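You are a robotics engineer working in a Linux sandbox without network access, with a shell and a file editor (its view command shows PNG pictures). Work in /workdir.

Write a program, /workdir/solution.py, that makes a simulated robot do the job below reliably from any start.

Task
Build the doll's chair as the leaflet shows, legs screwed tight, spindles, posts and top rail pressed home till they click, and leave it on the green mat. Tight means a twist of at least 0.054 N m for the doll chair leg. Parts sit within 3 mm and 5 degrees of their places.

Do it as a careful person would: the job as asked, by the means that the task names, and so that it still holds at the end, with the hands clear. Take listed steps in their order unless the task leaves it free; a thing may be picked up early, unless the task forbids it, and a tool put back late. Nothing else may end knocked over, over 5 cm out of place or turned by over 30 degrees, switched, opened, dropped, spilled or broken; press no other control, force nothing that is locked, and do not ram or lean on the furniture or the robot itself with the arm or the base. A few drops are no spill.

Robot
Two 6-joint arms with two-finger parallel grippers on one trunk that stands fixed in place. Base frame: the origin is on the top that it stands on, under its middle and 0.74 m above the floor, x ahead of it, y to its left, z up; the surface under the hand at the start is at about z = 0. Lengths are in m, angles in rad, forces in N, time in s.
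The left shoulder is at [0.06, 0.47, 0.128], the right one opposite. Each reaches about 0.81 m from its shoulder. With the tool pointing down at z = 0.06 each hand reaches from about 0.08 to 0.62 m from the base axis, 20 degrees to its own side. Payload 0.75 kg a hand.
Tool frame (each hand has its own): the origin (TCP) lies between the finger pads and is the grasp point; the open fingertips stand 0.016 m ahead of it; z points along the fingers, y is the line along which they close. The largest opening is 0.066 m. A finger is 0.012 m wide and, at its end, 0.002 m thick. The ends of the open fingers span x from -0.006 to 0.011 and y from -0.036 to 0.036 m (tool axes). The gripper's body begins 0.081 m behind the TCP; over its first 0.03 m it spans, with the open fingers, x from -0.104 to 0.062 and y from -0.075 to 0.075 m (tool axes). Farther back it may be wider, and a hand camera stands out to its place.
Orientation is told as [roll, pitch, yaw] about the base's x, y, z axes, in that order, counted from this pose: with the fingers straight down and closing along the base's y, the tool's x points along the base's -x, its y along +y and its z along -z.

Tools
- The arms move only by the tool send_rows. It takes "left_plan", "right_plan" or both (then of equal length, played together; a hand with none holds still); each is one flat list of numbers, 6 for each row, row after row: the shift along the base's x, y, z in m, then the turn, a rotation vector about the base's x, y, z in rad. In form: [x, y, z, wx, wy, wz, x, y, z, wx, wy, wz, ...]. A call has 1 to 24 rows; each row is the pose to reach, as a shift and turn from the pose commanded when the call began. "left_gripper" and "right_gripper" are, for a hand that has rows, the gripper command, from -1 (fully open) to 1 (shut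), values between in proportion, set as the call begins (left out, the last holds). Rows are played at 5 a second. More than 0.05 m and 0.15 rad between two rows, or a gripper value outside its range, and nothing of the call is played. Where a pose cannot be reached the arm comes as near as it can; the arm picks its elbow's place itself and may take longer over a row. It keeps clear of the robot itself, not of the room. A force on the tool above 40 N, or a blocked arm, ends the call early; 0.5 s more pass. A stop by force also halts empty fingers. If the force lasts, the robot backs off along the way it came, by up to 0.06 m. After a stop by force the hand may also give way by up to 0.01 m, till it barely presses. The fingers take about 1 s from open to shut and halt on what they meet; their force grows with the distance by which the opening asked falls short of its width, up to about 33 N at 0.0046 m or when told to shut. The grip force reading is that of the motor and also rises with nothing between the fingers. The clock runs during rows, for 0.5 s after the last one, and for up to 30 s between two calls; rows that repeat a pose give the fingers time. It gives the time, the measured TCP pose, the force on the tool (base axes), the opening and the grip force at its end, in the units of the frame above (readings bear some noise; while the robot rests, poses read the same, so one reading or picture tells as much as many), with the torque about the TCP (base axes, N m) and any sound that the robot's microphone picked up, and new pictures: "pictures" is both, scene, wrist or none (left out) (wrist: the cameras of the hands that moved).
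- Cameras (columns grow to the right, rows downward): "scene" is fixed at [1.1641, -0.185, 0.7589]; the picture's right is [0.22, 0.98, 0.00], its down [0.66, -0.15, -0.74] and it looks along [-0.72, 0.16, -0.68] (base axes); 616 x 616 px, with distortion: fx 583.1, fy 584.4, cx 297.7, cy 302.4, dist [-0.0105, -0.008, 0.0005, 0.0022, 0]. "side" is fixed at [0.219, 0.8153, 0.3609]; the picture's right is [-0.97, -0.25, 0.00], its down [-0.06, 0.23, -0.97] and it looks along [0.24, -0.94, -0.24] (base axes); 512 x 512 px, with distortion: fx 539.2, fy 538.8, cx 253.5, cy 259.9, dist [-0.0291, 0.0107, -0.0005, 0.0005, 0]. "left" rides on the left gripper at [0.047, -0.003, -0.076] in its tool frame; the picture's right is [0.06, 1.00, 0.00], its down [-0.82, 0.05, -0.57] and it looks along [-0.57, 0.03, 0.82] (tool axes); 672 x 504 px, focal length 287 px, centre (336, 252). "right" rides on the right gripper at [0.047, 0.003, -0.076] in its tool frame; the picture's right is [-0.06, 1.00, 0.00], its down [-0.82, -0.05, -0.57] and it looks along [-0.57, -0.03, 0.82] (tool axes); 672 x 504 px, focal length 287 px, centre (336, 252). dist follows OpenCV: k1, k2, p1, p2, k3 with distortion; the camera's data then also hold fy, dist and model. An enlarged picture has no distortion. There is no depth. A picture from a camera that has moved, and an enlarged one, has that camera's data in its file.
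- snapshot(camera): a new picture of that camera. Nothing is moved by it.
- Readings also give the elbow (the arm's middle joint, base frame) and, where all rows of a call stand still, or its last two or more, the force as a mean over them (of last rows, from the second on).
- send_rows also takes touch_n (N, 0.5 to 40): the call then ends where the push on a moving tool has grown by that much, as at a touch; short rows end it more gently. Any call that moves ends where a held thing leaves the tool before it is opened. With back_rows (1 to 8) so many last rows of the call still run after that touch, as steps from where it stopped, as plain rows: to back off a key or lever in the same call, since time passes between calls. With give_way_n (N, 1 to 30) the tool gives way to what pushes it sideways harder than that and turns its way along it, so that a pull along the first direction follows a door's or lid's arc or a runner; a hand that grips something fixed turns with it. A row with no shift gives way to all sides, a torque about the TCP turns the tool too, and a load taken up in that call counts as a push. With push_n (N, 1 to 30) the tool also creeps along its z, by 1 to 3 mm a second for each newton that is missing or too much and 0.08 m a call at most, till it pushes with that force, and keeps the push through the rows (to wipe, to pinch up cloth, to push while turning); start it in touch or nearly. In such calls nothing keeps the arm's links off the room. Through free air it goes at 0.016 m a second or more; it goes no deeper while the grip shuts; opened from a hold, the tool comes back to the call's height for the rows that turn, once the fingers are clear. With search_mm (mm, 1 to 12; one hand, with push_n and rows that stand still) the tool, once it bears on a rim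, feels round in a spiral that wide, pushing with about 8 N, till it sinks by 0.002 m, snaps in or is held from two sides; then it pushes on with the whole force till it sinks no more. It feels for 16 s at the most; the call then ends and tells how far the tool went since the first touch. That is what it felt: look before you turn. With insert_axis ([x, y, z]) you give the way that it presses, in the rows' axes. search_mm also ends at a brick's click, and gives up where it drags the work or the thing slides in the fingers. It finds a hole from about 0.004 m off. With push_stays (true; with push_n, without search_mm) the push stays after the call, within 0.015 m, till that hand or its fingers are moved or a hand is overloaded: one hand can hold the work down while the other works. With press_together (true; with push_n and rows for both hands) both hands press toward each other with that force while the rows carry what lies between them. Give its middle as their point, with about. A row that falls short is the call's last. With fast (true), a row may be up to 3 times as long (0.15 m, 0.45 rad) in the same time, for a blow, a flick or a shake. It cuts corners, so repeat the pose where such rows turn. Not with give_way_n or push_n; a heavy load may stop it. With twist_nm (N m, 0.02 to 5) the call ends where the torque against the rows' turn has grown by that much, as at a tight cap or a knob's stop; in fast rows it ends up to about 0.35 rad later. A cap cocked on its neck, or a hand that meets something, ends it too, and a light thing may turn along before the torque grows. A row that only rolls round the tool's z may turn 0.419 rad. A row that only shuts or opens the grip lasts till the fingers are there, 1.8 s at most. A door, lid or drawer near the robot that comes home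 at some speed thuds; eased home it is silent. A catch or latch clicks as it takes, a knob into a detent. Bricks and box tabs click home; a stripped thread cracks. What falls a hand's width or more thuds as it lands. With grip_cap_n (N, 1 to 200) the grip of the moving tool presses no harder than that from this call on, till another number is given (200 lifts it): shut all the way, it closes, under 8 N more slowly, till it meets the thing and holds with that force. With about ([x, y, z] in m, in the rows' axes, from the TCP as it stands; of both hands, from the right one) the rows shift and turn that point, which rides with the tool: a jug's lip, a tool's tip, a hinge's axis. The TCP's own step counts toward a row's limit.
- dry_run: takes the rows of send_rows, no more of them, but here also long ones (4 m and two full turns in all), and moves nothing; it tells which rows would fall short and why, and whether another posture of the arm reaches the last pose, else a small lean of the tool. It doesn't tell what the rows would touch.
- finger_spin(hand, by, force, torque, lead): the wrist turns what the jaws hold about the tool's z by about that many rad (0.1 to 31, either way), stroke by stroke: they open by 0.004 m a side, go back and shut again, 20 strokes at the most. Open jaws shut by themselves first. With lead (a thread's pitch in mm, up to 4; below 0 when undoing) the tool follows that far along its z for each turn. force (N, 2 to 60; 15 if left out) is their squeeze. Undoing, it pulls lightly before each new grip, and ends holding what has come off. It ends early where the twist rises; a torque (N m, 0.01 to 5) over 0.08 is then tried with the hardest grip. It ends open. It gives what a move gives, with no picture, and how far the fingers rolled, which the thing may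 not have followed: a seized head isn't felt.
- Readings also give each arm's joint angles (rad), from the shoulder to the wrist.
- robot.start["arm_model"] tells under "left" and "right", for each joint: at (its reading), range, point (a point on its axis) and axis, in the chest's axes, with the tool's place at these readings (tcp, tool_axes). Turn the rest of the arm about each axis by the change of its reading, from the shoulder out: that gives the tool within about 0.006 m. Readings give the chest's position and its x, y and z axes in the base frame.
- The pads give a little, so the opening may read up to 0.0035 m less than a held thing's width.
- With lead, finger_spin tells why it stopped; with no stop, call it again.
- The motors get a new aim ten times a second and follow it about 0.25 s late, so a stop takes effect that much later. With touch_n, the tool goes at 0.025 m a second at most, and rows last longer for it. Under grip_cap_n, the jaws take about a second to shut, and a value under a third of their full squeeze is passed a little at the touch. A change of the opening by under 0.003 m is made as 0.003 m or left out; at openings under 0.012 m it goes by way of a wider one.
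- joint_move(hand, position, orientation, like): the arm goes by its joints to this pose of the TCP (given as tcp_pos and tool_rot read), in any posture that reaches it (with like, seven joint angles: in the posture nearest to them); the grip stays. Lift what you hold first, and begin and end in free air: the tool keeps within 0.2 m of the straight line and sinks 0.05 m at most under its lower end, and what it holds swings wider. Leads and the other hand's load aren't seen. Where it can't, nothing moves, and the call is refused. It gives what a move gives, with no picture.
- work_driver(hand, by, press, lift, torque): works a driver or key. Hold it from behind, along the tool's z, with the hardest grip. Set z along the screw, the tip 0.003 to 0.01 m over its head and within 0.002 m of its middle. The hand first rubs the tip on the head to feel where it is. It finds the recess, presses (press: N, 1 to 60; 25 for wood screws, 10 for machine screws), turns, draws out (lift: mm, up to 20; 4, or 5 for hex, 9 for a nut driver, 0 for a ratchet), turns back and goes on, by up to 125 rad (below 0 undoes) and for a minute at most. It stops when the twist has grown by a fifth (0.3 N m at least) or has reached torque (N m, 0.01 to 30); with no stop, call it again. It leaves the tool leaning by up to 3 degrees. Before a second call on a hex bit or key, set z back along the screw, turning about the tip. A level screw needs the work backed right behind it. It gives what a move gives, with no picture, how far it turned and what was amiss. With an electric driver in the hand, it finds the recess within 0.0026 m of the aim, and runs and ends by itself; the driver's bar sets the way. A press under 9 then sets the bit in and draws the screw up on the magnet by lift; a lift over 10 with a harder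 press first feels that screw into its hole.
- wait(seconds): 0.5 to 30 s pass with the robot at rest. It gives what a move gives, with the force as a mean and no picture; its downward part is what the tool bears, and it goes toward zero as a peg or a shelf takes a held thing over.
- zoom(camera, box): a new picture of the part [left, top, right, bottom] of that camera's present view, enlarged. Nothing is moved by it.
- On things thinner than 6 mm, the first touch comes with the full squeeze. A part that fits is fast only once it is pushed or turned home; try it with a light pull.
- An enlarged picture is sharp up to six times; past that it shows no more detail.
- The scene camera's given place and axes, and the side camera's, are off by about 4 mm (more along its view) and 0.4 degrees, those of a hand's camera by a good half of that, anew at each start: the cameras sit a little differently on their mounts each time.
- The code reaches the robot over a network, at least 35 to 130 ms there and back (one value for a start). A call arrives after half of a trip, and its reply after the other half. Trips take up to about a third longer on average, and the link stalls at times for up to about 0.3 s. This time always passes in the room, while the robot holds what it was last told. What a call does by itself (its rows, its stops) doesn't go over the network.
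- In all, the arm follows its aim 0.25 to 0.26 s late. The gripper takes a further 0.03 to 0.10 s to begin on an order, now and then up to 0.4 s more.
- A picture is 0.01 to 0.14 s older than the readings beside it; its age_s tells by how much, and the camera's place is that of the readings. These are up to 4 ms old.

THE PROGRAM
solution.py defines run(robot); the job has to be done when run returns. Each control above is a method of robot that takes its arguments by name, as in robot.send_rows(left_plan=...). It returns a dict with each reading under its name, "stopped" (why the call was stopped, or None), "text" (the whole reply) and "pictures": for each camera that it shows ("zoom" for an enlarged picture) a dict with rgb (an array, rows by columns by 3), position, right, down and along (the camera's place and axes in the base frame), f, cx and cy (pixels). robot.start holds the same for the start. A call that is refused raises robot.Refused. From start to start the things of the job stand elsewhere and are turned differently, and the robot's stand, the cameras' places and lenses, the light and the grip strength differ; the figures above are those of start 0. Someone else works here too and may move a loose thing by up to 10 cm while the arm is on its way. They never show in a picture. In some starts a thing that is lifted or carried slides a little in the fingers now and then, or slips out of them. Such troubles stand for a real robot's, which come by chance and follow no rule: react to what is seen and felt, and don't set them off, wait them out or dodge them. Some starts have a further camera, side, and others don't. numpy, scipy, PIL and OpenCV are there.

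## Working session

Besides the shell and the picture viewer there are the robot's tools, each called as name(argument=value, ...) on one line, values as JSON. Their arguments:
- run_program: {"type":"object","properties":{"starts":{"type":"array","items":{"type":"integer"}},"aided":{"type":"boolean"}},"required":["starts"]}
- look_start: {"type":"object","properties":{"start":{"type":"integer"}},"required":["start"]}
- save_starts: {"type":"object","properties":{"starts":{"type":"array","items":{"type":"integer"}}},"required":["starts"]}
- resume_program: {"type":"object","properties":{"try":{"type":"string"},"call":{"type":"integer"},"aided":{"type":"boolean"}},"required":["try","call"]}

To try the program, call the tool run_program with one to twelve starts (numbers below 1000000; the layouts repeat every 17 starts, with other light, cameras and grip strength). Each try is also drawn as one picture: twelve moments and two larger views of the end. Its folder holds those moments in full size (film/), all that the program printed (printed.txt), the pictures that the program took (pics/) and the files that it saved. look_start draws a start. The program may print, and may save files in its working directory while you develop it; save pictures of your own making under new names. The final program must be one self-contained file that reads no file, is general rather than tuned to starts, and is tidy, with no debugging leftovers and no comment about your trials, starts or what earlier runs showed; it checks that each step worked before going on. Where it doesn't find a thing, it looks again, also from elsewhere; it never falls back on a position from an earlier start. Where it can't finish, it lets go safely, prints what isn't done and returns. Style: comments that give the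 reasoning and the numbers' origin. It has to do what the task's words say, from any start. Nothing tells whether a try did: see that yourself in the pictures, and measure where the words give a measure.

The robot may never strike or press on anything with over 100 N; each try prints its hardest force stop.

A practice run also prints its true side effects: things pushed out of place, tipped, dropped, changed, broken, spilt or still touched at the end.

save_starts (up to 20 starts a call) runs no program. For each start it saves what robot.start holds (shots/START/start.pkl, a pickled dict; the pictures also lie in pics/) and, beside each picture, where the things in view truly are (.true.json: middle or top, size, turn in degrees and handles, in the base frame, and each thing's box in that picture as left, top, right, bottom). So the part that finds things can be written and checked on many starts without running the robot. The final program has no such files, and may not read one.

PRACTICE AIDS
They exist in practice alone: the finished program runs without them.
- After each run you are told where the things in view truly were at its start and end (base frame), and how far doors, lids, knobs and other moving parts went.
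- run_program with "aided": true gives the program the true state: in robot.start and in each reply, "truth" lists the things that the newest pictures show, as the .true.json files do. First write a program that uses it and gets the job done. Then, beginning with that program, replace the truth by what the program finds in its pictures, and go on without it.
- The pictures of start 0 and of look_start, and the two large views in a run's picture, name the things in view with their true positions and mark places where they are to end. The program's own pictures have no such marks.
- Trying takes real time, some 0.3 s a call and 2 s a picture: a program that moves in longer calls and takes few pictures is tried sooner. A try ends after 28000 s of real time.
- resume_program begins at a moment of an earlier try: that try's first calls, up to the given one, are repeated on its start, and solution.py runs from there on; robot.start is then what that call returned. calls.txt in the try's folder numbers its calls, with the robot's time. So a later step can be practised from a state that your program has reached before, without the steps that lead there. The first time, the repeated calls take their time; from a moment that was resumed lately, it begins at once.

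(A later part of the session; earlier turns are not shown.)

```bash
cd /workdir; cat src/d_view.py src/e_fit.py
```

```text
# ---------------------------------------------------------------- pictures

def camera_pose(data):
    u, _, vt = np.linalg.svd(np.array([data["right"], data["down"], data["along"]], float).T)
    return pose(data["position"], u @ vt)


class FixedCamera:
    SPREAD = np.r_[0.004, 0.004, 0.008, [0.007] * 3]  # of its place and axes, as given

    def __init__(self, start, name):
        self.name, self.given = name, camera_pose(start["pictures"][name])
        self.correct(np.zeros(6))
        self.lens = Picture(start["pictures"][name], self)

    def correct(self, errors):
        self.errors = errors

    def stance(self, given):
        return None

    def camera(self, q=None):
        return self.given @ stepped(np.eye(4), self.errors)


class Picture:
    def __init__(self, data, owner):
        self.rgb = np.asarray(data["rgb"])[..., :3].astype(np.float32)
        self.owner, self.stance = owner, owner.stance(camera_pose(data))
        self.T = owner.camera(self.stance)
        self.focal = np.array([data["f"], data.get("fy", data["f"])])
        self.centre = np.array([data["cx"], data["cy"]]) - 0.5  # array indices count from a pixel's middle
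        self.dist = np.array(data.get("dist", np.zeros(5)), float)
        self.size = np.array(self.rgb.shape[1::-1])
        self.blockers = np.zeros((0, 4))  # balls of the arms, which hide what is behind them

    def shade(self):
        """Logarithm of the colours: an edge then reads alike in light and in shadow."""
        return np.log(cv2.GaussianBlur(self.rgb, (0, 0), 1.0) + 40)

    @property
    def eye(self):
        return self.T[:3, 3]

    def placed(self, T):
        """The same picture with its camera at another pose."""
        other = copy.copy(self)
        other.T = T
        return other

    def tinted(self, mix):
        """The same picture in one mix of its colours, if there is one."""
        other = copy.copy(self)
        if mix is not None:
            other.rgb = np.maximum(self.rgb @ np.float32([mix] * 3).T, 0)
            other.__dict__.pop("shade", None)
        return other

    def distort(self, flat):
        k1, k2, p1, p2, k3 = self.dist
        x, y = flat[..., 0], flat[..., 1]
        r = np.minimum(x * x + y * y, 1.5)
        gain = 1 + r * (k1 + r * (k2 + r * k3))
        return np.stack([x * gain + 2 * p1 * x * y + p2 * (r + 2 * x * x),
                         y * gain + 2 * p2 * x * y + p1 * (r + 2 * y * y)], axis=-1)

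    def project(self, points):
        seen = apply(inv(self.T), points)
        flat = seen[..., :2] / np.maximum(seen[..., 2:], 1e-4)
        return (self.distort(flat) if self.dist.any() else flat) * self.focal + self.centre

    def rays(self, pixels):
        flat = wanted = (np.asarray(pixels, float) - self.centre) / self.focal
        for _ in range(4):
            flat = flat + wanted - self.distort(flat)
        return unit(np.concatenate([flat, np.ones_like(flat[..., :1])], axis=-1)) @ self.T[:3, :3].T

    def at_height(self, pixels, z):
        rays = self.rays(pixels)
        return self.eye + rays * ((z - self.eye[2]) / rays[..., 2:])

    def inside(self, pixels, margin=2):
        return np.all((pixels > margin) & (pixels < self.size - 1 - margin), axis=-1)

    def pixel(self, point):
        """Width of a pixel at that point."""
        return apply(inv(self.T), point)[..., 2] / self.focal[0]


def sample(image, pixels):
    pixels = np.asarray(pixels, np.float32)
    flat = pixels.reshape(pixels.shape[0], -1, 2)
    found = cv2.remap(image, flat, None, cv2.INTER_LINEAR, borderMode=cv2.BORDER_REPLICATE)
    return found.reshape(pixels.shape[:-1] + image.shape[2:])


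def peaks(score, least, apart):
    """Row and column of local maxima, the best first."""
    top = cv2.dilate(score, np.ones((2 * apart + 1,) * 2, np.uint8))
    found = np.argwhere((score >= top) & (score > least))
    return found[np.argsort(-score[tuple(found.T)])]


def find_discs(picture, plane, extent, radius):
    """Middles of round patches that are lighter and warmer than the dark paint around them, on the
    xy plane of a pose. The picture is first redrawn as seen square to that plane."""
    warm = picture.rgb @ np.float32([1, 1, -0.9])
    warm = np.log(cv2.GaussianBlur(np.maximum(warm, 0), (0, 0), 0.8) + 25)
    cell = radius / 10
    ticks = np.arange(-extent, extent, cell)
    grid = np.stack([*np.meshgrid(ticks, ticks), np.zeros((len(ticks),) * 2)], axis=-1)
    flat = cv2.GaussianBlur(sample(warm, picture.project(apply(plane, grid))), (0, 0), 0.8)
    slope = np.stack(np.gradient(flat)[::-1], axis=-1)
    slope /= np.linalg.norm(slope, axis=-1, keepdims=True) + 0.02
    offsets = np.stack(np.meshgrid(*[np.arange(-14.0, 15)] * 2), axis=-1)
    rim = np.exp(-0.5 * (np.linalg.norm(offsets, axis=-1) - 10) ** 2)
    kernel = -unit(offsets) * (rim / rim.sum())[..., None]
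    score = sum(cv2.filter2D(slope[..., i], -1, kernel[..., i]) for i in (0, 1))
    spokes = np.array([level(a) for a in np.linspace(0, 2 * np.pi, 48, endpoint=False)])
    along = radius * np.linspace(0.78, 1.3, 27)
    found = []
    for row, column in peaks(score, 0.3, 12)[:16]:
        middle = grid[row, column]
        for _ in range(2):
            pixels = picture.project(apply(plane, middle + spokes[:, None] * along[:, None]))
            fall = np.maximum(-np.diff(sample(np.exp(warm), pixels), axis=1), 0)
            fall = np.maximum(fall - 0.5 * fall.max(1, keepdims=True), 0) + 1e-9
            edge = fall @ (along[1:] + along[:-1]) / 2 / fall.sum(1)
            # Until the camera is calibrated the redrawn disc is an ellipse.
            terms = np.c_[spokes[:, :2], np.ones(48), spokes[:, 0] * spokes[:, 1], spokes[:, 0] ** 2 - 0.5]
            weight = np.ones(48)
            for _ in range(6):
                fit = np.linalg.lstsq(terms * weight[:, None], edge * weight, rcond=None)[0]
                miss = np.abs(edge - terms @ fit) / max(0.02 * radius, 0.3 * picture.pixel(plane[:3, 3]))
                weight = 1 / (1 + miss ** 2)
            middle = middle + np.r_[fit[:2], 0]
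        if np.mean(miss < 1.5) > 0.7 and picture.inside(pixels).all():
            found.append(apply(plane, middle))
    return np.reshape(found, (-1, 3))


# ---------------------------------------------------------------- outline fitting
# A shape is a list of convex solids, each its corner points and its tone (-1 dark, 1 light).

def outline(picture, solids, count=220):
    """Points on the outline of solids, their outward normals in the picture and their tones."""
    hulls = []
    for corners, _ in solids:
        pixels = picture.project(corners)
        order = cv2.convexHull(pixels.astype(np.float32), returnPoints=False)[:, 0]
        sides = np.roll(pixels[order], -1, axis=0) - pixels[order]
        hulls.append((corners[order], pixels[order], unit(sides[:, ::-1] * [1, -1]), np.linalg.norm(sides, axis=1)))
    spacing = max(sum(hull[3].sum() for hull in hulls) / count, 2.0)
    depths = [np.linalg.norm(corners - picture.eye, axis=1).max() for corners, _ in solids]
    found = []
    for i, (corners, _, normals, lengths) in enumerate(hulls):
        run = np.r_[0, np.cumsum(lengths)]
        at = np.arange(spacing / 2, run[-1], spacing)
        side = np.searchsorted(run, at) - 1
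        share = ((at - run[side]) / lengths[side])[:, None]
        points = corners[side] * (1 - share) + np.roll(corners, -1, axis=0)[side] * share
        pixels = picture.project(points)
        seen = np.ones(len(at), bool)
        for j, (_, rim, outward, _) in enumerate(hulls):
            if j != i and (solids[j][1] == solids[i][1] or depths[j] < depths[i]):
                seen &= (((pixels + normals[side])[:, None] - rim) * outward).sum(-1).max(1) > 0
        found.append(np.c_[points, normals[side], np.full(len(at), solids[i][1])][seen])
    found = np.vstack(found)
    return found[:, :3], found[:, 3:5], found[:, 5]


def in_sight(eye, points, blockers):
    """Which points no ball (rows of x, y, z, radius) hides from the eye."""
    centres, radii = blockers[:, :3] - eye, blockers[:, 3]
    outside = np.linalg.norm(centres, axis=1) > radii + 0.004  # a hand's camera sits inside its own ball
    centres, radii = centres[outside], radii[outside]
    along = np.clip(unit(points - eye) @ centres.T, 0, np.linalg.norm(points - eye, axis=1)[:, None])
    square = (centres * centres).sum(1) - 2 * along * (unit(points - eye) @ centres.T) + along ** 2
    return np.all(square > radii ** 2, axis=1)


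def edges_across(picture, pixels, normals, tones, reach, keep=5):
    """Offsets (pixels) and strengths (0 to 1) of the clearest edges along each normal."""
    steps = np.arange(-reach - 1.0, reach + 2)
    shade = sample(picture.shade, pixels[:, None] + normals[:, None] * steps[:, None])
    slope = shade[:, 2:] - shade[:, :-2]
    size = np.linalg.norm(slope, axis=2) / np.sqrt(3)
    before, here, after = size[:, :-2], size[:, 1:-1], size[:, 2:]
    # A dark part is mostly darker than its ground, but gloss can turn that round.
    expected = slope[:, 1:-1].sum(2) * tones[:, None] < 0
    strength = (here >= before) * (here > after) * here ** 2 / (here ** 2 + 0.1 ** 2) * np.where(expected, 1, 0.4)
    offsets = steps[2:-2] + np.clip(0.5 * (after - before) / np.maximum(2 * here - before - after, 1e-6), -1, 1)
    best = np.argsort(-strength, axis=1)[:, :keep]
    return np.take_along_axis(offsets, best, 1), np.take_along_axis(strength, best, 1)


def freedoms(T, shifts=(), spins=(), about=None):
    """Columns of shift and turn by which a pose may be off: one standard deviation each."""
    lever = T[:3, 3] - (T[:3, 3] if about is None else about)
    return np.array([np.r_[s, 0, 0, 0] for s in shifts] + [np.r_[np.cross(w, lever), w] for w in spins]).T


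def sliding(T, shift, turn):
    return freedoms(T, [EX * shift, EY * shift], [EZ * turn])


def fit_shape(shape, T, free, pictures):
    """The pose near T at which the shape's outline lies best on the edges of the pictures, and for
    each picture that shows it the share of the outline that found an edge. Each picture may also show
    the shape a little fatter or thinner, so that no distance is read from a width."""
    count, draw = free.shape[1], np.random.default_rng(0)
    x = np.zeros(count + len(pictures))
    for stage in range(3):
        now = stepped(T, free @ x[:count])
        solids, parts = [(apply(now, corners), tone) for corners, tone in shape], []
        for index, picture in enumerate(pictures):
            found = outline(picture, solids)
            seen = picture.inside(picture.project(found[0])) & in_sight(picture.eye, found[0], picture.blockers)
            points, normals, tones = (column[seen] for column in found)
            if len(points) < 12:
                continue
            pixels, each = picture.project(points), np.ones(len(points))
            moves = free[:3].T[:, None] + np.cross(free[3:].T[:, None], points - now[:3, 3])
            slopes = ((picture.project(points + 0.01 * moves) - pixels) * normals).sum(-1).T * 100
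            spread = np.linalg.norm(slopes, axis=1).max()
            swell = np.eye(len(pictures))[index] * np.hypot(0.5, 0.0004 / picture.pixel(points.mean(0)))  # blur, size
            offsets, strengths = edges_across(picture, pixels, normals, tones, int(6 + (2.5, 0.4, 0)[stage] * spread))
            # The points of one long edge err together, and must not outvote a rod's short ends.
            votes = 2 / np.sqrt(((normals @ normals.T > 0.95) & (tones[:, None] == tones)).sum(1))
            parts.append((np.c_[slopes, np.outer(each, swell)], offsets - swell @ x[count:], strengths, votes,
                          each * max(1.5, (0.3, 0.08, 0)[stage] * spread), each * index))
        if not parts:
            return T, np.zeros(1)
        slopes, offsets, strengths, votes, widths, source = (np.concatenate(column) for column in zip(*parts))

        def support(trials, width):
            gaps = offsets - ((trials - x) @ slopes.T)[..., None]
            return strengths * np.exp(-0.5 * (gaps / width[:, None]) ** 2)

        def best(trials, width, keep):
            score = support(trials, width).max(-1) @ votes - 0.5 * (trials ** 2).sum(1)
            return trials[np.argsort(-score)[:keep]]

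        scatter = draw.normal(size=((900, 100, 1)[stage], len(x))) * (np.arange(len(x)) < count)
        trials = best(np.vstack([x, x + (1.1, 0.15, 0)[stage] * scatter]), widths, 14)
        for share in np.linspace(0, 1, 10):
            width = widths ** (1 - share) * 0.8 ** share
            weights = support(trials, width)
            weights *= (weights == weights.max(-1, keepdims=True)) * (votes / width ** 2)[:, None]
            normal = np.einsum("ni,tn,nj->tij", slopes, weights.sum(-1), slopes, optimize=True) + np.eye(len(x))
            trials = x + np.linalg.solve(normal, ((weights * offsets).sum(-1) @ slopes - x)[..., None])[..., 0]
        trials = best(trials, np.full(len(widths), 1.2), 1)
        hits = support(trials, np.full(len(widths), 2.0))[0].max(-1)
        x = trials[0]
    return stepped(T, free @ x[:count]), np.array([hits[source == i].mean() for i in np.unique(source)])


def edge_maps(picture, slack):
    """For 16 directions, how clear an edge lies within slack pixels across which it gets lighter that
    way. Clutter has edges of all directions and scores nothing, like what is hidden or outside."""
    slope = np.stack(np.gradient(picture.shade.mean(2))[::-1], axis=-1)
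    size = np.linalg.norm(slope, axis=-1) + 1e-6
    disc, maps = cv2.getStructuringElement(cv2.MORPH_ELLIPSE, (2 * int(slack) + 1,) * 2), []
    for angle in np.arange(16) * np.pi / 8:
        clear = size ** 2 / (size ** 2 + 0.07 ** 2) * np.maximum(slope @ level(angle)[:2] / size, 0) ** 8
        maps.append(cv2.GaussianBlur(cv2.dilate(clear.astype(np.float32), disc), (0, 0), 0.5 * slack))
    seen = np.pad(np.ones(size.shape, np.uint8)[1:-1, 1:-1], 1)
    for ball in picture.blockers[picture.pixel(picture.blockers[:, :3]) * picture.focal[0] > 0.1]:
        middle = np.clip(picture.project(ball[:3]), -1e4, 1e4).round().astype(int).tolist()
        cv2.circle(seen, middle, int(ball[3] / picture.pixel(ball[:3]) + slack), 0, -1)
    return (maps - np.mean(maps, axis=0)) * seen


def search(picture, shape, rests, middle, reach, step, count=6):
    """The likeliest poses of a shape that lies within reach of a point in one of some resting poses,
    at any yaw. Its outline changes slowly with the place, so it is made once for a tile of places."""
    maps, found = edge_maps(picture, max(0.6 * step / picture.pixel(middle), 1)), []
    tiles = int(np.ceil(reach / 0.16))

    def grid(ticks):
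        return np.array([(x, y, 0) for x in ticks for y in ticks])

    shifts = grid(np.arange(-reach / tiles, reach / tiles, step))
    for rest, tile in itertools.product(rests, grid(np.arange(1 - tiles, tiles, 2) * reach / tiles)):
        width = max(np.linalg.norm((corners @ rest[:3, :3].T)[:, :2], axis=1).max() for corners, _ in shape)
        for yaw in np.linspace(0, 2 * np.pi, int(4 * width / step) + 1, endpoint=False):
            T = pose(np.r_[middle[:2], rest[2, 3]] + tile, rot(EZ * yaw) @ rest[:3, :3])
            points, normals, tones = outline(picture, [(apply(T, corners), tone) for corners, tone in shape], 64)
            ways = np.round(np.arctan2(*(-normals.T * tones)[::-1]) * 8 / np.pi).astype(int) % 16
            pixels = np.clip(picture.project(points + shifts[:, None]) + 0.5, 0, picture.size - 1).astype(int)
            score = maps[ways, pixels[..., 1], pixels[..., 0]].mean(1)
            found += [(score[i], shifted(T, shifts[i])) for i in np.argsort(-score)[:2]]
    best = []
    for score, T in sorted(found, key=lambda f: -f[0]):
        if len(best) < count and all(norm(difference(T, other) * [1, 1, 1, 0.05, 0.05, 0.05]) > 0.02 for other in best):
            best.append(T)
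    return best
```

```bash
cd /workdir; cat src/f_parts.py src/g_survey.py
```

```text
# ---------------------------------------------------------------- the parts
# All sizes were measured in calibrated close-ups of the kit.

MAT_TOP, RACK_TOP = 0.005, 0.015
SEAT_SIZE = np.array([0.1632, 0.139, 0.022])
# Seat frame: origin in its middle, y to the back, z up when the chair stands.
INSERTS = np.array([[0.058, -0.048, -0.011], [-0.058, -0.048, -0.011], [0.052, 0.04, -0.011], [-0.052, 0.04, -0.011]])
INSERT_RADIUS = 0.007
HOLES = np.array([(x, 55 - 19 * (x / 64) ** 2, 11) for x in (-64, -42, -21, 0, 21, 42, 64)]) / 1000
HOLE_RADIUS = 0.0055  # of the mouths: 5 mm for a spindle, 6 mm for a post
ARC_RADIUS, ARC_ANGLE = 0.1186, 0.637  # the rail's middle line: its radius and half its angle
FLIPPED = rot(EX * np.pi)
ROUND = np.radians(np.arange(0, 360, 10))


def ring(radius, z, count=20):
    return np.array([radius * level(a) + z * EZ for a in np.linspace(0, 2 * np.pi, count, endpoint=False)])


def lathed(profile, tone):
    """A convex solid from pairs of height and radius in mm."""
    return np.vstack([ring(radius, z) for z, radius in profile]) / 1000, tone


class Part:
    """A thing with a pose: on the table, or riding with a parent (an arm or the seat)."""
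    name, shape, beads = "", [], np.zeros((0, 4))
    spins = [0.0]     # turns about its z axis that leave it the same
    rests = [pose()]  # the ways it can rest on the table
    ways = [pose()]   # turns after which it looks much the same
    slides = []       # moves that change its outline so little that a fit can be caught at one of them
    tint = None       # a mix of red, green and blue in which it stands out from wood
    clear = 0.45      # the share of its outline that a picture must show
    fast = False      # screwed or clicked home
    lost = False      # known not to be at its pose
    home = None       # its pose in the seat's frame when it is fast

    def __init__(self, T):
        self.parent, self.local = None, T

    @property
    def T(self):
        return self.local if self.parent is None else self.parent.T @ self.local

    @T.setter
    def T(self, T):
        self.local = T if self.parent is None else inv(self.parent.T) @ T

    def attach(self, parent):
        T, self.parent = self.T, parent
        self.T = T

    def rides_with(self, other):
        return self is other or self.parent is other or isinstance(self.parent, Part) and self.parent.parent is other

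    def balls(self, T=None):
        return np.c_[apply(self.T if T is None else T, self.beads[:, :3]), self.beads[:, 3]]

    def corners(self):
        return apply(self.T, np.vstack([corners for corners, _ in self.shape]))

    def obstacle(self):
        return balls(self.balls())


class Rod(Part):
    """Frame: origin at the tip that goes into the seat, z along it."""
    length = shank = girth = width = 0.0  # whole length, of the tip, greatest radius, width in the grip
    spins = ROUND

    @property
    def ends(self):
        return apply(self.T, [[0, 0, 0], [0, 0, self.length]])

    @property
    def rests(self):
        return [pose(EZ * 0.001), pose([-self.length / 2, 0, self.girth], rot(EY * np.pi / 2))]

    @property
    def ways(self):
        return [pose(), pose(EZ * self.length, FLIPPED)]

    def obstacle(self):
        a, b = apply(self.T, [[0, 0, self.girth], [0, 0, self.length - self.girth / 2]])
        return capsule(a, b, self.girth)


class Leg(Rod):
    name, length, shank, girth, width = "leg", 0.132, 0.007, 0.0105, 0.0165
    shape = [lathed([(7, 9.7), (29, 10.5), (131.5, 8.3)], -1)]
    beads = beads((0, 0, 0.01), (0, 0, 0.124), 0.0105, 9)


TOP_TENON = lathed([(117, 3), (121, 3), (124, 1.4)], 1)


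class Spindle(Rod):
    name, length, shank, girth, width = "spindle", 0.124, 0.009, 0.0054, 0.008
    shape = [lathed([(9, 4.8), (49, 5.4), (117, 4.0)], -1), TOP_TENON, lathed([(0, 2.3), (1.5, 3.5), (9, 3.5)], 1)]
    beads = beads((0, 0, 0.005), (0, 0, 0.119), 0.0055, 15)


class Post(Rod):
    name, length, shank, girth, width = "post", 0.124, 0.009, 0.0074, 0.0115
    shape = [lathed([(9, 6.6), (49, 7.4), (117, 6.0)], -1), TOP_TENON, lathed([(0, 3.3), (1.5, 4.5), (9, 4.5)], 1)]
    beads = beads((0, 0, 0.007), (0, 0, 0.117), 0.0075, 12)


def seat_rim(z, inset=0.0):
    """The seat's outline: corners rounded by 42 mm at the back and 20 mm at the front."""
    half, points = SEAT_SIZE[:2] / 2, []
    for k, (signs, radius) in enumerate((((1, 1), 0.042), ((-1, 1), 0.042), ((-1, -1), 0.02), ((1, -1), 0.02))):
        middle = np.r_[(half - radius) * signs, z]
        points += [middle + (radius - inset) * level(a) for a in (k + np.linspace(0, 1, 9)) * np.pi / 2]
    return np.array(points)


class Seat(Part):
    name, width = "seat", SEAT_SIZE[2]
    shape = [(np.vstack([seat_rim(-0.011, 0.0015), seat_rim(-0.0095), seat_rim(0.0095), seat_rim(0.011, 0.0015)]), -1)]
    beads = np.vstack([beads((-x, y, 0), (x, y, 0), 0.012, 8)
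                       for x, y in zip([0.068, 0.071, 0.071, 0.071, 0.071, 0.068, 0.05], np.linspace(-0.059, 0.059, 7))])
    rests = [pose(EZ * SEAT_SIZE[2] / 2, FLIPPED)]

    def obstacle(self):
        return block(self.T, SEAT_SIZE)


def on_arc(angle):
    return ARC_RADIUS * np.array([np.sin(angle), np.cos(angle) - 1, 0])


def rail_piece(*angles):
    pillar, tone = lathed([(-15, 8.2), (13, 8.2), (15, 6.2)], -1)
    return np.vstack([pillar + on_arc(angle) for angle in angles]), tone


class Rail(Part):
    """Frame: origin half way up at the top of its arc, which bulges toward y."""
    name, width, height, girth = "rail", 0.017, 0.03, 0.0082
    rests = [pose(EZ * height / 2)]
    slides = [pose(on_arc(angle), rot(-EZ * angle)) for angle in (-0.12, -0.06, 0.06, 0.12)]
    shape = [rail_piece(a, a + ARC_ANGLE / 4) for a in np.arange(-4, 4) * ARC_ANGLE / 4]
    beads = np.array([np.r_[on_arc(a) + EZ * z, 0.009] for a in np.linspace(-ARC_ANGLE, ARC_ANGLE, 15) for z in (-0.007, 0.007)])


def rectangle(x, y, z):
    return np.array([(x, y, z), (-x, y, z), (-x, -y, z), (x, -y, z)])


class Tray(Part):
    """Frame: origin under its middle. A board with holes, the rack, holds rods upright in it."""
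    name, width, half, floor, height = "tray", 0.005, np.array([0.125, 0.145]), 0.006, 0.016
    shape = [(np.vstack([rectangle(*half, 0), rectangle(*half, height)]), 1)]
    rack, slots, drawn, clear = None, [], False, 0.6  # at a wrong yaw two of four legs still fit

    def obstacle(self):
        back = inv(self.T)

        def distance(p):
            p = apply(back, p)
            outside = (np.abs(p[..., :2]) - self.half).max(-1)
            rim = np.maximum(np.abs(outside + self.width / 2) - self.width / 2, p[..., 2] - self.height)
            return np.min([rim, np.maximum(outside, p[..., 2] - self.floor), type(self).rack(p)], axis=0)
        return distance


class LegTray(Tray):
    rack = block(pose([0, -0.05, 0]), [0.15, 0.125, 2 * RACK_TOP])
    slots = [(Leg, (x, y, 0.008)) for x in (-0.045, 0.045) for y in (-0.0875, -0.0125)]


class UprightTray(Tray):
    rack = block(pose([0, -0.025, 0]), [0.2, 0.14, 2 * RACK_TOP])
    slots = ([(Spindle, (x, -0.07, 0.007)) for x in (-0.075, -0.025, 0.025, 0.075)]
             + [(Post, (-0.06, 0.02, 0.007)), (Spindle, (0, 0.02, 0.007)), (Post, (0.06, 0.02, 0.007))])


class Mat(Part):
    name, half, floor, tint = "mat", np.array([0.11, 0.1]), MAT_TOP, (-2, 3, -1)
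    shape = [(rectangle(*half, floor), 1)]

    def obstacle(self):
        return block(self.T, 2 * np.r_[self.half, self.floor])


class Leaflet(Part):
    """Frame: origin on the table. An A3 sheet that faces -y leans back on a stand."""
    name, sheet, tint = "leaflet", pose([0, -0.024, 0.1335], rot(EX * 1.0725)), (-1.2, 0, 2)
    shape = [(np.array([(x, y, z) for x in (-0.21, 0.21) for y, z in ((-0.096, 0.002), (0.056, 0.265))]), 1)]
    beads = np.c_[apply(sheet, [(x, y, -0.01) for x in np.linspace(-0.19, 0.19, 11) for y in np.linspace(-0.12, 0.125, 8)]),
                  np.full(88, 0.026)]

    def obstacle(self):
        pieces = block(self.T @ self.sheet, [0.42, 0.297, 0.002]), block(self.T @ pose([0, 0.03, 0.06]), [0.42, 0.13, 0.12])
        return lambda p: np.minimum(pieces[0](p), pieces[1](p))


# ---------------------------------------------------------------- calibration

def upturned_seat(x, y, yaw):
    return pose([x, y, MAT_TOP + SEAT_SIZE[2] / 2], rot(EZ * yaw) @ FLIPPED)


def flat_place(T):
    return np.array([T[0, 3], T[1, 3], heading(T[:3, 0])])


def pair_up(expected, found, slip, tolerance):
    """Index pairs of expected and found points that agree after one common shift up to slip."""
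    best = (0.0, np.zeros(0, int), np.zeros(0, int))
    for shift in (found[None] - expected[:, None]).reshape(-1, 3):
        gaps = np.linalg.norm((expected + shift)[:, None] - found, axis=2)
        near = np.flatnonzero(gaps.min(1) < tolerance)
        score = len(near) - gaps.min(1)[near].mean() / tolerance / 2 - norm(shift) / slip / 2
        if norm(shift) < slip and score > best[0]:
            best = (score, near, gaps.argmin(1)[near])
    return best[1:]


class Survey:
    """Fits the errors of both arms and all cameras to sightings of the seat's brass inserts."""

    def __init__(self, owners):
        self.owners, self.sightings, self.places = owners, [], []

    def add(self, picture, points, pixels):
        """Points of the seat frame were seen at these pixels, with the seat at its latest place."""
        where = apply(upturned_seat(*self.places[-1]), points)
        # A pose reading errs by 0.15 mm and 0.5 mrad, for all points of a picture alike.
        noise = 0.15 ** 2 * np.eye(pixels.size)
        if picture.stance is not None:
            for step in np.diag([0.00015] * 3 + [0.0005] * 3):
                change = (picture.placed(stepped(picture.T, step)).project(where) - picture.project(where)).ravel()
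                noise += np.outer(change, change)
        whiten = np.linalg.inv(np.linalg.cholesky(noise))
        self.sightings.append((picture, points, pixels, whiten, len(self.places) - 1))

    def misses(self):
        seats = [upturned_seat(*place) for place in self.places]
        return [whiten @ (p.placed(p.owner.camera(p.stance)).project(apply(seats[k], points)) - pixels).ravel()
                for p, points, pixels, whiten, k in self.sightings]

    def forget(self, first):
        """Drop the sightings from that one on, and what was learnt from them."""
        del self.sightings[first:]
        for owner in self.owners:
            owner.correct(np.zeros(len(owner.SPREAD)))
        if self.sightings:
            self.solve(20)

    def solve(self, rounds):
        """Corrects the arms and cameras, and gives the seat's latest pose."""
        cuts = np.cumsum([len(owner.SPREAD) for owner in self.owners])

        def residuals(x):
            *errors, places = np.split(x, cuts)
            for owner, part in zip(self.owners, errors):
                owner.correct(part * owner.SPREAD)
            self.places = list(places.reshape(-1, 3) * 0.01)
            miss = np.concatenate(self.misses())
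            return np.r_[miss / (1 + (miss / 3) ** 2) ** 0.25, x[:cuts[-1]]]

        x = np.concatenate([owner.errors / owner.SPREAD for owner in self.owners] + [np.ravel(self.places) / 0.01])
        residuals(least_squares(residuals, x, max_nfev=rounds, x_scale=100.0).x)
        return upturned_seat(*self.places[-1])
```

```bash
cd /workdir; cat src/i_cell.py src/i_find.py
```

```text
# ---------------------------------------------------------------- the work cell

PARKED = np.array([0, -0.3, 1.7, 0, 1.2, 0])  # high, and out of the scene camera's way
FIXTURES = [lambda p: p[..., 2], capsule((0, 0, 0), (0, 0, 1.1), 0.045)]  # the table and the trunk


class Cell:
    """The arms, the cameras and what is known about the things on the table."""

    def __init__(self, robot):
        self.robot, self.parts = robot, []
        self.arms = self.left, self.right = Arm(self, "left"), Arm(self, "right")
        self.scene = FixedCamera(robot.start, "scene")
        self.draw = np.random.default_rng(1)
        self.seat, self.mat, self.leaflet = Seat(upturned_seat(0, 0, 0)), Mat(pose()), Leaflet(pose())
        self.clicks = 0

    def call(self, name, **arguments):
        try:
            reply = getattr(self.robot, name)(**arguments)
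        except self.robot.Refused as refusal:
            raise Trouble(f"{name} was refused: {refusal}") from refusal
        for arm in self.arms:
            arm.read(reply)
        self.clicks += any(sound in str(reply.get("heard")) for sound in ("snap", "click"))
        return reply

    def other(self, arm):
        return self.left if arm is self.right else self.right

    def things(self, arm, but=()):
        """What the arm must keep off, apart from the other arm."""
        unknown = [] if self.leaflet in self.parts else [block(pose([0.55, 0, 0]), [0.76, 1.2, 0.54])]
        return FIXTURES + unknown + [part.obstacle() for part in self.parts
                                     if not (part.rides_with(arm) or part in but or part.lost)]

    def obstacles(self, arm):
        return self.things(arm) + [balls(self.other(arm).balls())]

    def load(self, arm):
        return next((part for part in self.parts if part.parent is arm), None)

    def floor(self, point):
        """Height of the mat, a tray's floor or its rack under a point, else of the table."""
        places = [(part, apply(inv(part.T), point) * [1, 1, 0]) for part in self.parts if isinstance(part, (Mat, Tray))]
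        return max([RACK_TOP if isinstance(part, Tray) and type(part).rack(at) < 0 else part.floor
                    for part, at in places if np.all(np.abs(at[:2]) < part.half)], default=0.0)

    def blockers(self, but=()):
        """Balls of all that may hide the parts named from a camera."""
        arms = [arm.bare(arm.q) for arm in self.arms]
        return np.vstack(arms + [part.balls() for part in self.parts if part not in but and not part.lost])

    def look(self, owner, points=None, margin=0.01):
        """A new picture, enlarged on the points if there are any."""
        if points is None:
            return Picture(self.call("snapshot", camera=owner.name)["pictures"][owner.name], owner)
        view, points = owner.lens.placed(owner.camera()), np.reshape(points, (-1, 3))
        pixels = view.project(points)
        low, high = np.clip([pixels.min(0), pixels.max(0)], 0, view.size)
        share = np.max((high - low + 2 * margin / abs(view.pixel(points.mean(0)))) / view.size)
        span = view.size * np.clip(share, 1 / 6, 0.95)  # sharp up to six times
        corner = np.clip((low + high - span) / 2, 0, view.size - span)
        box = [int(round(v)) for v in (*corner, *(corner + span))]
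        return Picture(self.call("zoom", camera=owner.name, box=box)["pictures"]["zoom"], owner)

    def travel(self, arm, q, margin=0.03, **options):
        if q is None:
            raise Trouble(f"the {arm.name} arm cannot reach that far")
        arm.follow(arm.spaced(arm.route(arm.q, q, self.obstacles(arm), margin)), **options)

    def park(self, arm):
        self.travel(arm, PARKED)

    def viewpoints(self, arm, points, ranges, dips, count, obstacles):
        """Random free postures whose camera has the points in its picture, clear of its own fingers,
        from a range of distances and of angles below the level."""
        middle, hand, found = points.mean(0), arm.hand_balls, []
        fingers = finger_balls(arm.opening) + [0, 0, 0, 0.003]
        for _ in range(60 * count):
            axes = tool_axes(heading(middle - arm.shoulder) + self.draw.uniform(-1.2, 1.2),
                             self.draw.uniform(max(1.1 - dips[1], 0), 1.7 - dips[0]), self.draw.uniform(-3, 3))
            sight = axes @ unit([self.draw.uniform(-0.6, -0.15), self.draw.uniform(-0.25, 0.25), 1])
            T = pose(middle - sight * self.draw.uniform(*ranges) - axes @ arm.mount[:3, 3], axes)
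            q = arm.posture(T) if dips[0] < np.arcsin(-sight[2]) < dips[1] else None
            if q is None or q[4] < 0.35 or abs(q[3]) > 1.6:
                continue
            view = arm.lens.placed(T @ arm.mount)
            if (view.inside(view.project(points), 20).all() and in_sight(arm.mount[:3, 3], apply(inv(T), points), fingers).all()
                    and arm.clearance(q, obstacles, hand) > 0.04):
                found.append(q)
                if len(found) == count:
                    break
        return found

    def insight(self, eye, targets, hands):
        """What a camera at the eye can tell of the level place of some parts (each with its points), as
        information matrices. It tells nothing along its line of sight or of what is hidden, and little of
        what has something dark close behind it."""
        found = []
        for part, points in targets.items():
            others = np.vstack([hands] + [other.balls() for other in self.parts if not (other.rides_with(part) or other.lost)])
            seen = 0.3 * in_sight(eye, points, others) + 0.7 * in_sight(eye, points + 0.1 * unit(points - eye), others)
            across = unit(np.cross(points.mean(0) - eye, EZ))[:2]
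            found.append(seen.mean() * np.outer(across, across))
        return np.array(found)

    def watch(self, arm, targets, stance, known=0.0, busy=()):
        """Bring the arm's camera to where it adds most to what the scene camera tells of some parts, and
        to what is known anyway. The other arm will be in a stance, and needs more room for the balls busy.
        Gives what the camera adds."""
        worker, points = self.other(arm), np.vstack(list(targets.values()))
        hands, busy = worker.bare(stance), np.vstack([worker.balls(stance), *busy])
        known = known + 0.7 * self.insight(self.scene.camera()[:3, 3], targets, hands) + 0.02 * np.eye(2)

        def cost(q):
            eye = arm.camera(q)[:3, 3]
            doubt = np.trace(np.linalg.inv(known + self.insight(eye, targets, hands)), axis1=1, axis2=2)
            return np.sqrt(doubt).mean() + norm(points.mean(0) - eye) + 0.04 * norm(q - arm.q)

        choice = self.viewpoints(arm, points, (0.2, 0.38), (0.2, 0.9), 60, self.obstacles(arm) + [balls(busy)])
        if not choice:
            raise Trouble(f"the {arm.name} camera finds no view")
        self.travel(arm, min(choice, key=cost))
        return self.insight(arm.camera()[:3, 3], targets, hands)

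    def shape_of(self, parts):
        """The solids of some parts in the first one's frame. The tip of a fitted rod is left out, and so is
        a tray: its pale rim hardly shows on the table, but its rods do."""
        return [(apply(inv(parts[0].T) @ part.T, corners), tone) for part in parts if not isinstance(part, Tray)
                for corners, tone in part.shape[:2 if isinstance(part, Rod) and part.parent is self.seat else None]]

    def fit(self, parts, T, free, pictures):
        """The pose near T of the first of the parts, with the others riding on it, and its quality."""
        alike = []
        if len(parts) == 1 and isinstance(parts[0], Rod):
            free = free - np.outer(np.r_[0, 0, 0, T[:3, 2]], T[:3, 2] @ free[3:])  # a turn about its axis does not show
            alike = [part for part in self.parts if isinstance(part, Rod) and part is not parts[0] and not part.lost]
        for picture in pictures:
            # A rod behind would lend this one its edges. Drawn toward the eye, it hides that stretch.
            eye = np.r_[picture.eye, 0]
            picture.blockers = np.vstack([self.blockers(parts)] + [eye + 0.3 * (part.balls() + [0, 0, 0, 0.001] - eye) for part in alike])
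        shape = self.shape_of(parts)
        found = fit_shape(shape, T, free, pictures)
        others = [fit_shape(shape, found[0] @ slide, free, pictures) for slide in parts[0].slides]
        return max([found] + others, key=lambda fit: fit[1].mean() + 0.015 * (fit is found))

    @property
    def work(self):
        """The seat and all that has been fitted to it."""
        return [self.seat] + [part for part in self.parts if part.parent is self.seat]

    def look_at_work(self):
        """Pictures of the work from the scene camera and from the hands that have it in view."""
        corners = np.vstack([part.corners() for part in self.work])
        arms = [arm for arm in self.arms if arm.lens.inside(arm.lens.placed(arm.camera()).project(corners)).mean() > 0.5]
        pictures = [self.look(owner, corners, 0.03) for owner in [self.scene] + arms]
        self.keep("work", pictures, self.work)
        return pictures

    def place_work(self, pictures, about=None):
        """Find the work's place on the table anew by its outline, and finer by its open holes. It may
        have swung round a point."""
        seat, best = self.seat, (0.0,)
        for spread, swing in [(0.003, 0), (0.008, 0)] + [(0.008, a) for a in (0.2, -0.2, 0.4, -0.4, 0.6, 0.8)]:
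            T = turned(seat.T, EZ * swing, seat.T[:3, 3] if about is None else about)
            T, quality = self.fit(self.work, T, sliding(T, spread, 10 * spread), pictures)
            best = max(best, (quality.mean(), T), key=lambda b: b[0])
            if best[0] > 0.5:
                break
        self.note("work", mm(difference(best[-1], seat.T)), round(best[0], 2), swing)
        if best[0] < 0.38:
            return False
        T = best[1]
        if abs(T[2, 2]) < 0.9:
            seat.T = T
            return True
        marks, radius = (HOLES, HOLE_RADIUS) if T[2, 2] > 0 else (INSERTS, INSERT_RADIUS)
        marks, slopes, misses = apply(T, marks), [np.eye(3) * [0.2, 0.2, 0.02]], [np.zeros(3)]
        for picture in pictures:
            weight = 1 / np.hypot(1, picture.pixel(marks[0]) / 0.0004)
            for disc in find_discs(picture, pose(marks.mean(0)), 0.1, radius):
                mark = min(marks, key=lambda m: norm(m - disc))
                if norm(mark - disc) < 0.003:
                    slopes.append(weight * np.c_[np.eye(2), np.cross(EZ, mark - T[:3, 3])[:2]])
                    misses.append(weight * (disc - mark)[:2])
        x, y, yaw = np.linalg.lstsq(np.vstack(slopes), np.concatenate(misses), rcond=None)[0]
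        self.note("discs", len(slopes) - 1, mm([x, y, yaw]))
        seat.T = stepped(T, np.array([x, y, 0, 0, 0, yaw]))
        return True

    def place_held(self, arm, part, pictures, spread=1.0):
        """Find how a part sits in the fingers: it can slide along the pads and swing about their normal."""
        x, y, z = arm.T[:3, :3].T * spread
        T, quality = self.fit([part], part.T, freedoms(part.T, [x * 0.003, y * 0.001 / spread, z * 0.003],
                                              [x * 0.015, y * 0.06, z * 0.015], arm.T[:3, 3]), pictures)
        self.note("held", mm(difference(T, part.T)), quality.round(2))
        if np.sum(quality > 0.3) < 2:
            return False
        part.T = T
        return True


# ---------------------------------------------------------------- finding things

WORKSPACE = np.array([0.42, -0.08, 0]), 0.48  # middle and radius of what the hands can reach together


class Finder(Cell):
    """Finds the kit, calibrates the arms on it and keeps track of what has moved."""

    def glimpses(self, middle, reach):
        """Pictures of a patch of the table: the scene camera's, then the hands' from several places."""
        patch = middle + ring(reach + 0.05, 0, 8)
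        yield self.look(self.scene, np.vstack([patch, patch + EZ * 0.1]) if reach < 0.3 else None)
        for aside, arm in itertools.product((0, 1.3, -1.3), sorted(self.arms, key=lambda arm: norm(middle - arm.shoulder))):
            spot = middle + reach / 2 * level(heading(arm.shoulder - middle) + aside)
            views = self.viewpoints(arm, spot[None], (0.3, 0.5), (0.8, 1.6), 4, self.obstacles(arm))
            if views and self.load(arm) is None:
                self.travel(arm, min(views, key=lambda q: norm(q - arm.q)))
                yield self.look(arm)
                self.park(arm)

    def corners_at(self, parts, T):
        return apply(T, np.vstack([corners for corners, _ in self.shape_of(parts)]))

    def share_in_view(self, parts, T, picture):
        corners = self.corners_at(parts, T)
        return np.mean(in_sight(picture.eye, corners, self.blockers(parts)) & picture.inside(picture.project(corners)))

    def match(self, parts, T, picture, spread):
        """Whether an enlarged picture shows a part, with those that ride on it, about at T. If it does,
        that is its place from now on."""
        first, picture = parts[0], picture.tinted(parts[0].tint)
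        T, quality = self.fit(parts, T, sliding(T, spread, 0.03), [picture])
        if quality[0] < 0.55 and isinstance(first, (Rod, Rail)) and first.parent is None:  # an end may lie on a rim
            tipped = self.fit(parts, T, freedoms(T, np.diag([spread, spread, 0.003]), np.eye(3) * 0.12), [picture])
            T, quality = tipped if tipped[1][0] > 0.6 else (T, quality)
        self.note("match", first.name, picture.owner.name, mm(difference(T, first.T)), quality.round(2))
        if quality[0] > first.clear:
            first.T, first.lost = T, False
        return quality[0] > first.clear

    def sightings(self, parts, middle, reach, step, rests=None):
        """Enlarged pictures that show a part, with those that ride on it, within reach of a point. Places
        are tried a step apart."""
        first, middle = parts[0], middle * [1, 1, 0]
        for picture in self.glimpses(middle, reach):
            picture, fits = picture.tinted(first.tint), []
            picture.blockers = self.blockers(parts + [self.leaflet])
            for T in search(picture, self.shape_of(parts), rests or first.rests, middle, reach, step):
                ray, rise = picture.eye - T[:3, 3], 0 if isinstance(first, (Mat, Tray, Leaflet)) else self.floor(T[:3, 3])
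                T = shifted(T, ray * rise / ray[2])
                if self.share_in_view(parts, T, picture) > 0.55:
                    fits.append(self.fit(parts, T, sliding(T, step, 0.06), [picture]))
            for T, _ in sorted(fits, key=lambda fit: -fit[1][0])[:3]:
                self.note("seek", first.name, picture.owner.name, mm(flat_place(T)), _.round(2))
                close = self.look(picture.owner, self.corners_at(parts, T), 0.03)
                if self.match(parts, T, close, 0.006):
                    self.keep("seek", [picture], parts)
                    yield close

    def seek(self, parts, middle, reach, step, rests=None):
        if next(self.sightings(parts, middle, reach, step, rests), None) is None:
            raise Trouble(f"the {parts[0].name} is not to be seen")
        self.parts += [part for part in parts if part not in self.parts]

    def cross_check(self, part, first):
        """Whether a second camera bears out a stray part that a first picture shows. One alone cannot tell
        it from a dark streak, nor whether it lies on something or farther off."""
        points, ray = part.balls()[:, :3], unit(part.T[:3, 3] - first.eye)
        pictures, blockers = [first], self.blockers([part])
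        for arm in sorted(self.arms, key=lambda arm: norm(points[0] - arm.shoulder)):
            def worth(q):
                eye = arm.camera(q)[:3, 3]
                return 2 * in_sight(eye, points, blockers).mean() - abs(unit(points.mean(0) - eye) @ ray)

            views = self.viewpoints(arm, points, (0.2, 0.4), (0.6, 1.6), 20, self.obstacles(arm))
            if views and arm is not first.owner and self.load(arm) is None:
                self.travel(arm, max(views, key=worth))
                pictures.append(self.look(arm, points, 0.04))
                self.park(arm)
                break
        if first.owner is not self.scene:
            pictures.append(self.look(self.scene, points, 0.04))
        starts = [shifted(part.T @ way, ray * depth) for way in part.ways for depth in (0, 0.015, -0.015, -0.035)]
        T, quality = max((self.fit([part], T, freedoms(T, np.eye(3) * 0.006, np.eye(3) * 0.08), pictures) for T in starts),
                         key=lambda fit: fit[1].sum())
        self.note("cross", mm(difference(T, part.T)), quality.round(2), self.true(part))
        self.keep("cross", pictures, [part], T)
        part.T, part.lost = T, np.sum(quality > 0.5) < 2
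        return not part.lost

    def confirm(self, parts, picture=None, spread=0.008):
        """Whether a part, with those that ride on it, is still about where it was, as far as the scene
        camera can tell. Corrects its place."""
        T = parts[0].T
        picture = picture or self.look(self.scene, self.corners_at(parts, T), 0.03)
        return self.share_in_view(parts, T, picture) < 0.3 or self.match(parts, T, picture, spread)

    def locate(self, parts, rests=None):
        """Find a part where it was, else as far around as it may have been moved, else anywhere."""
        first = parts[0]
        if not first.lost and self.confirm(parts):
            return
        if isinstance(first, (Rod, Rail)):
            first.lost = True
            if not any(self.cross_check(first, picture) for picture in self.sightings(parts, *WORKSPACE, 0.008)):
                raise Trouble(f"the {first.name} is not to be seen")
            return
        try:
            self.seek(parts, first.corners().mean(0), 0.15, 0.006, rests)
        except Trouble:
            self.seek(parts, *WORKSPACE, 0.008, rests)

    def find_kit(self):
        self.parts = []
        self.seek([self.leaflet], *WORKSPACE, 0.016)
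        self.seek([self.mat], *WORKSPACE, 0.012)
        self.seek([self.seat], self.mat.T[:3, 3], 0.15, 0.008)
        self.tray = LegTray(pose())
        for tray in (self.tray, UprightTray(pose())):
            rods = [kind(pose(place)) for kind, place in tray.slots]
            for rod in rods:
                rod.attach(tray)
            self.seek([tray] + rods, *WORKSPACE, 0.012)
        rail, rack = Rail(pose()), np.mean([place for _, place in LegTray.slots], axis=0)
        self.seek([rail], apply(self.tray.T, rack), 0.3, 0.008)
        # The legs look the same both ways round; the tray's free half is where the rail lies.
        if apply(inv(self.tray.T), rail.T[:3, 3])[1] < rack[1]:
            self.tray.T = turned(self.tray.T, EZ * np.pi, apply(self.tray.T, rack))
            self.seek([rail], rail.T[:3, 3], 0.04, 0.006)
        rail.attach(self.tray)

    def check_tray(self, tray):
        """See that what should be on a tray is there, and find what has gone."""
        picture = self.look(self.scene, np.vstack([tray.corners(), tray.corners() + EZ * 0.12]), 0.02)
        contents = [part for part in self.parts if part.parent is tray]
        rods = [part for part in contents if isinstance(part, Rod)]
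        if len(rods) > 2:
            self.match([tray] + rods, tray.T, picture, 0.008)
        for part in contents:
            if not self.confirm([part], picture, 0.003):
                part.attach(None)
                self.locate([part])

    def take_stock(self):
        """Look at all that is not in a hand or part of the work."""
        for part in sorted(self.parts, key=lambda part: part.lost):
            if isinstance(part, Tray):
                self.check_tray(part)
            elif part.parent is None and part is not self.seat:
                self.locate([part])

    def sight_inserts(self, owner, margin):
        """A close picture of the seat's inserts, which of them it shows, and where they seem to be."""
        inserts = apply(self.seat.T, INSERTS)
        picture = self.look(owner, inserts, margin)
        found = find_discs(picture, pose(inserts.mean(0)), 0.14, INSERT_RADIUS)
        mine, theirs = pair_up(inserts, found, 0.045, 0.015)
        return picture, INSERTS[mine], picture.project(found[theirs])

    def calibrate(self, arm, survey, count=10):
        """Look at the inserts from postures that differ as much as they can. Tells whether that worked
        and the seat lay still meanwhile."""
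        self.locate([self.seat])
        fixed, marks, pixels = self.sight_inserts(self.scene, 0.03)
        choice = self.viewpoints(arm, apply(self.seat.T, INSERTS), (0.2, 0.36), (0.55, 1.6), 80, self.obstacles(arm))
        if len(marks) < 3 or not choice:
            return False
        survey.places.append(flat_place(self.seat.T))
        survey.add(fixed, marks, pixels)
        chosen = [min(choice, key=lambda q: abs(q[5]) + abs(q[3]))]
        while len(chosen) < count:
            chosen.append(max(choice, key=lambda q: min(norm((q - c) * [3, 3, 2, 1.5, 1.5, 0.5]) for c in chosen)))
        seen = 0
        for q in sorted(chosen, key=lambda q: q[5]):
            self.travel(arm, q, 0.04)
            sighting = self.sight_inserts(arm, 0.025 if seen else 0.05)
            if len(sighting[1]) >= 3:
                seen += 1
                survey.add(*sighting)
                if seen in (1, 3):
                    self.seat.T = survey.solve(6)
        self.park(arm)
        self.seat.T = survey.solve(20)
        fixed, marks, pixels = self.sight_inserts(self.scene, 0.03)
        marks = apply(self.seat.T, marks)
        self.note("calibrated", arm.name, seen, [round(float(np.sqrt(np.mean(m ** 2))), 1) for m in survey.misses()])
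        return seen > count / 2 and len(marks) >= 3 and np.abs(fixed.at_height(pixels, marks[0, 2]) - marks).max() < 0.001

    def calibrate_arms(self):
        survey = Survey([*self.arms, self.scene])
        for arm in self.arms:
            for _ in range(3):
                sound = len(survey.sightings)
                if self.calibrate(arm, survey):
                    break
                survey.forget(sound)
            else:
                raise Trouble(f"the {arm.name} camera does not see the seat's inserts")
```

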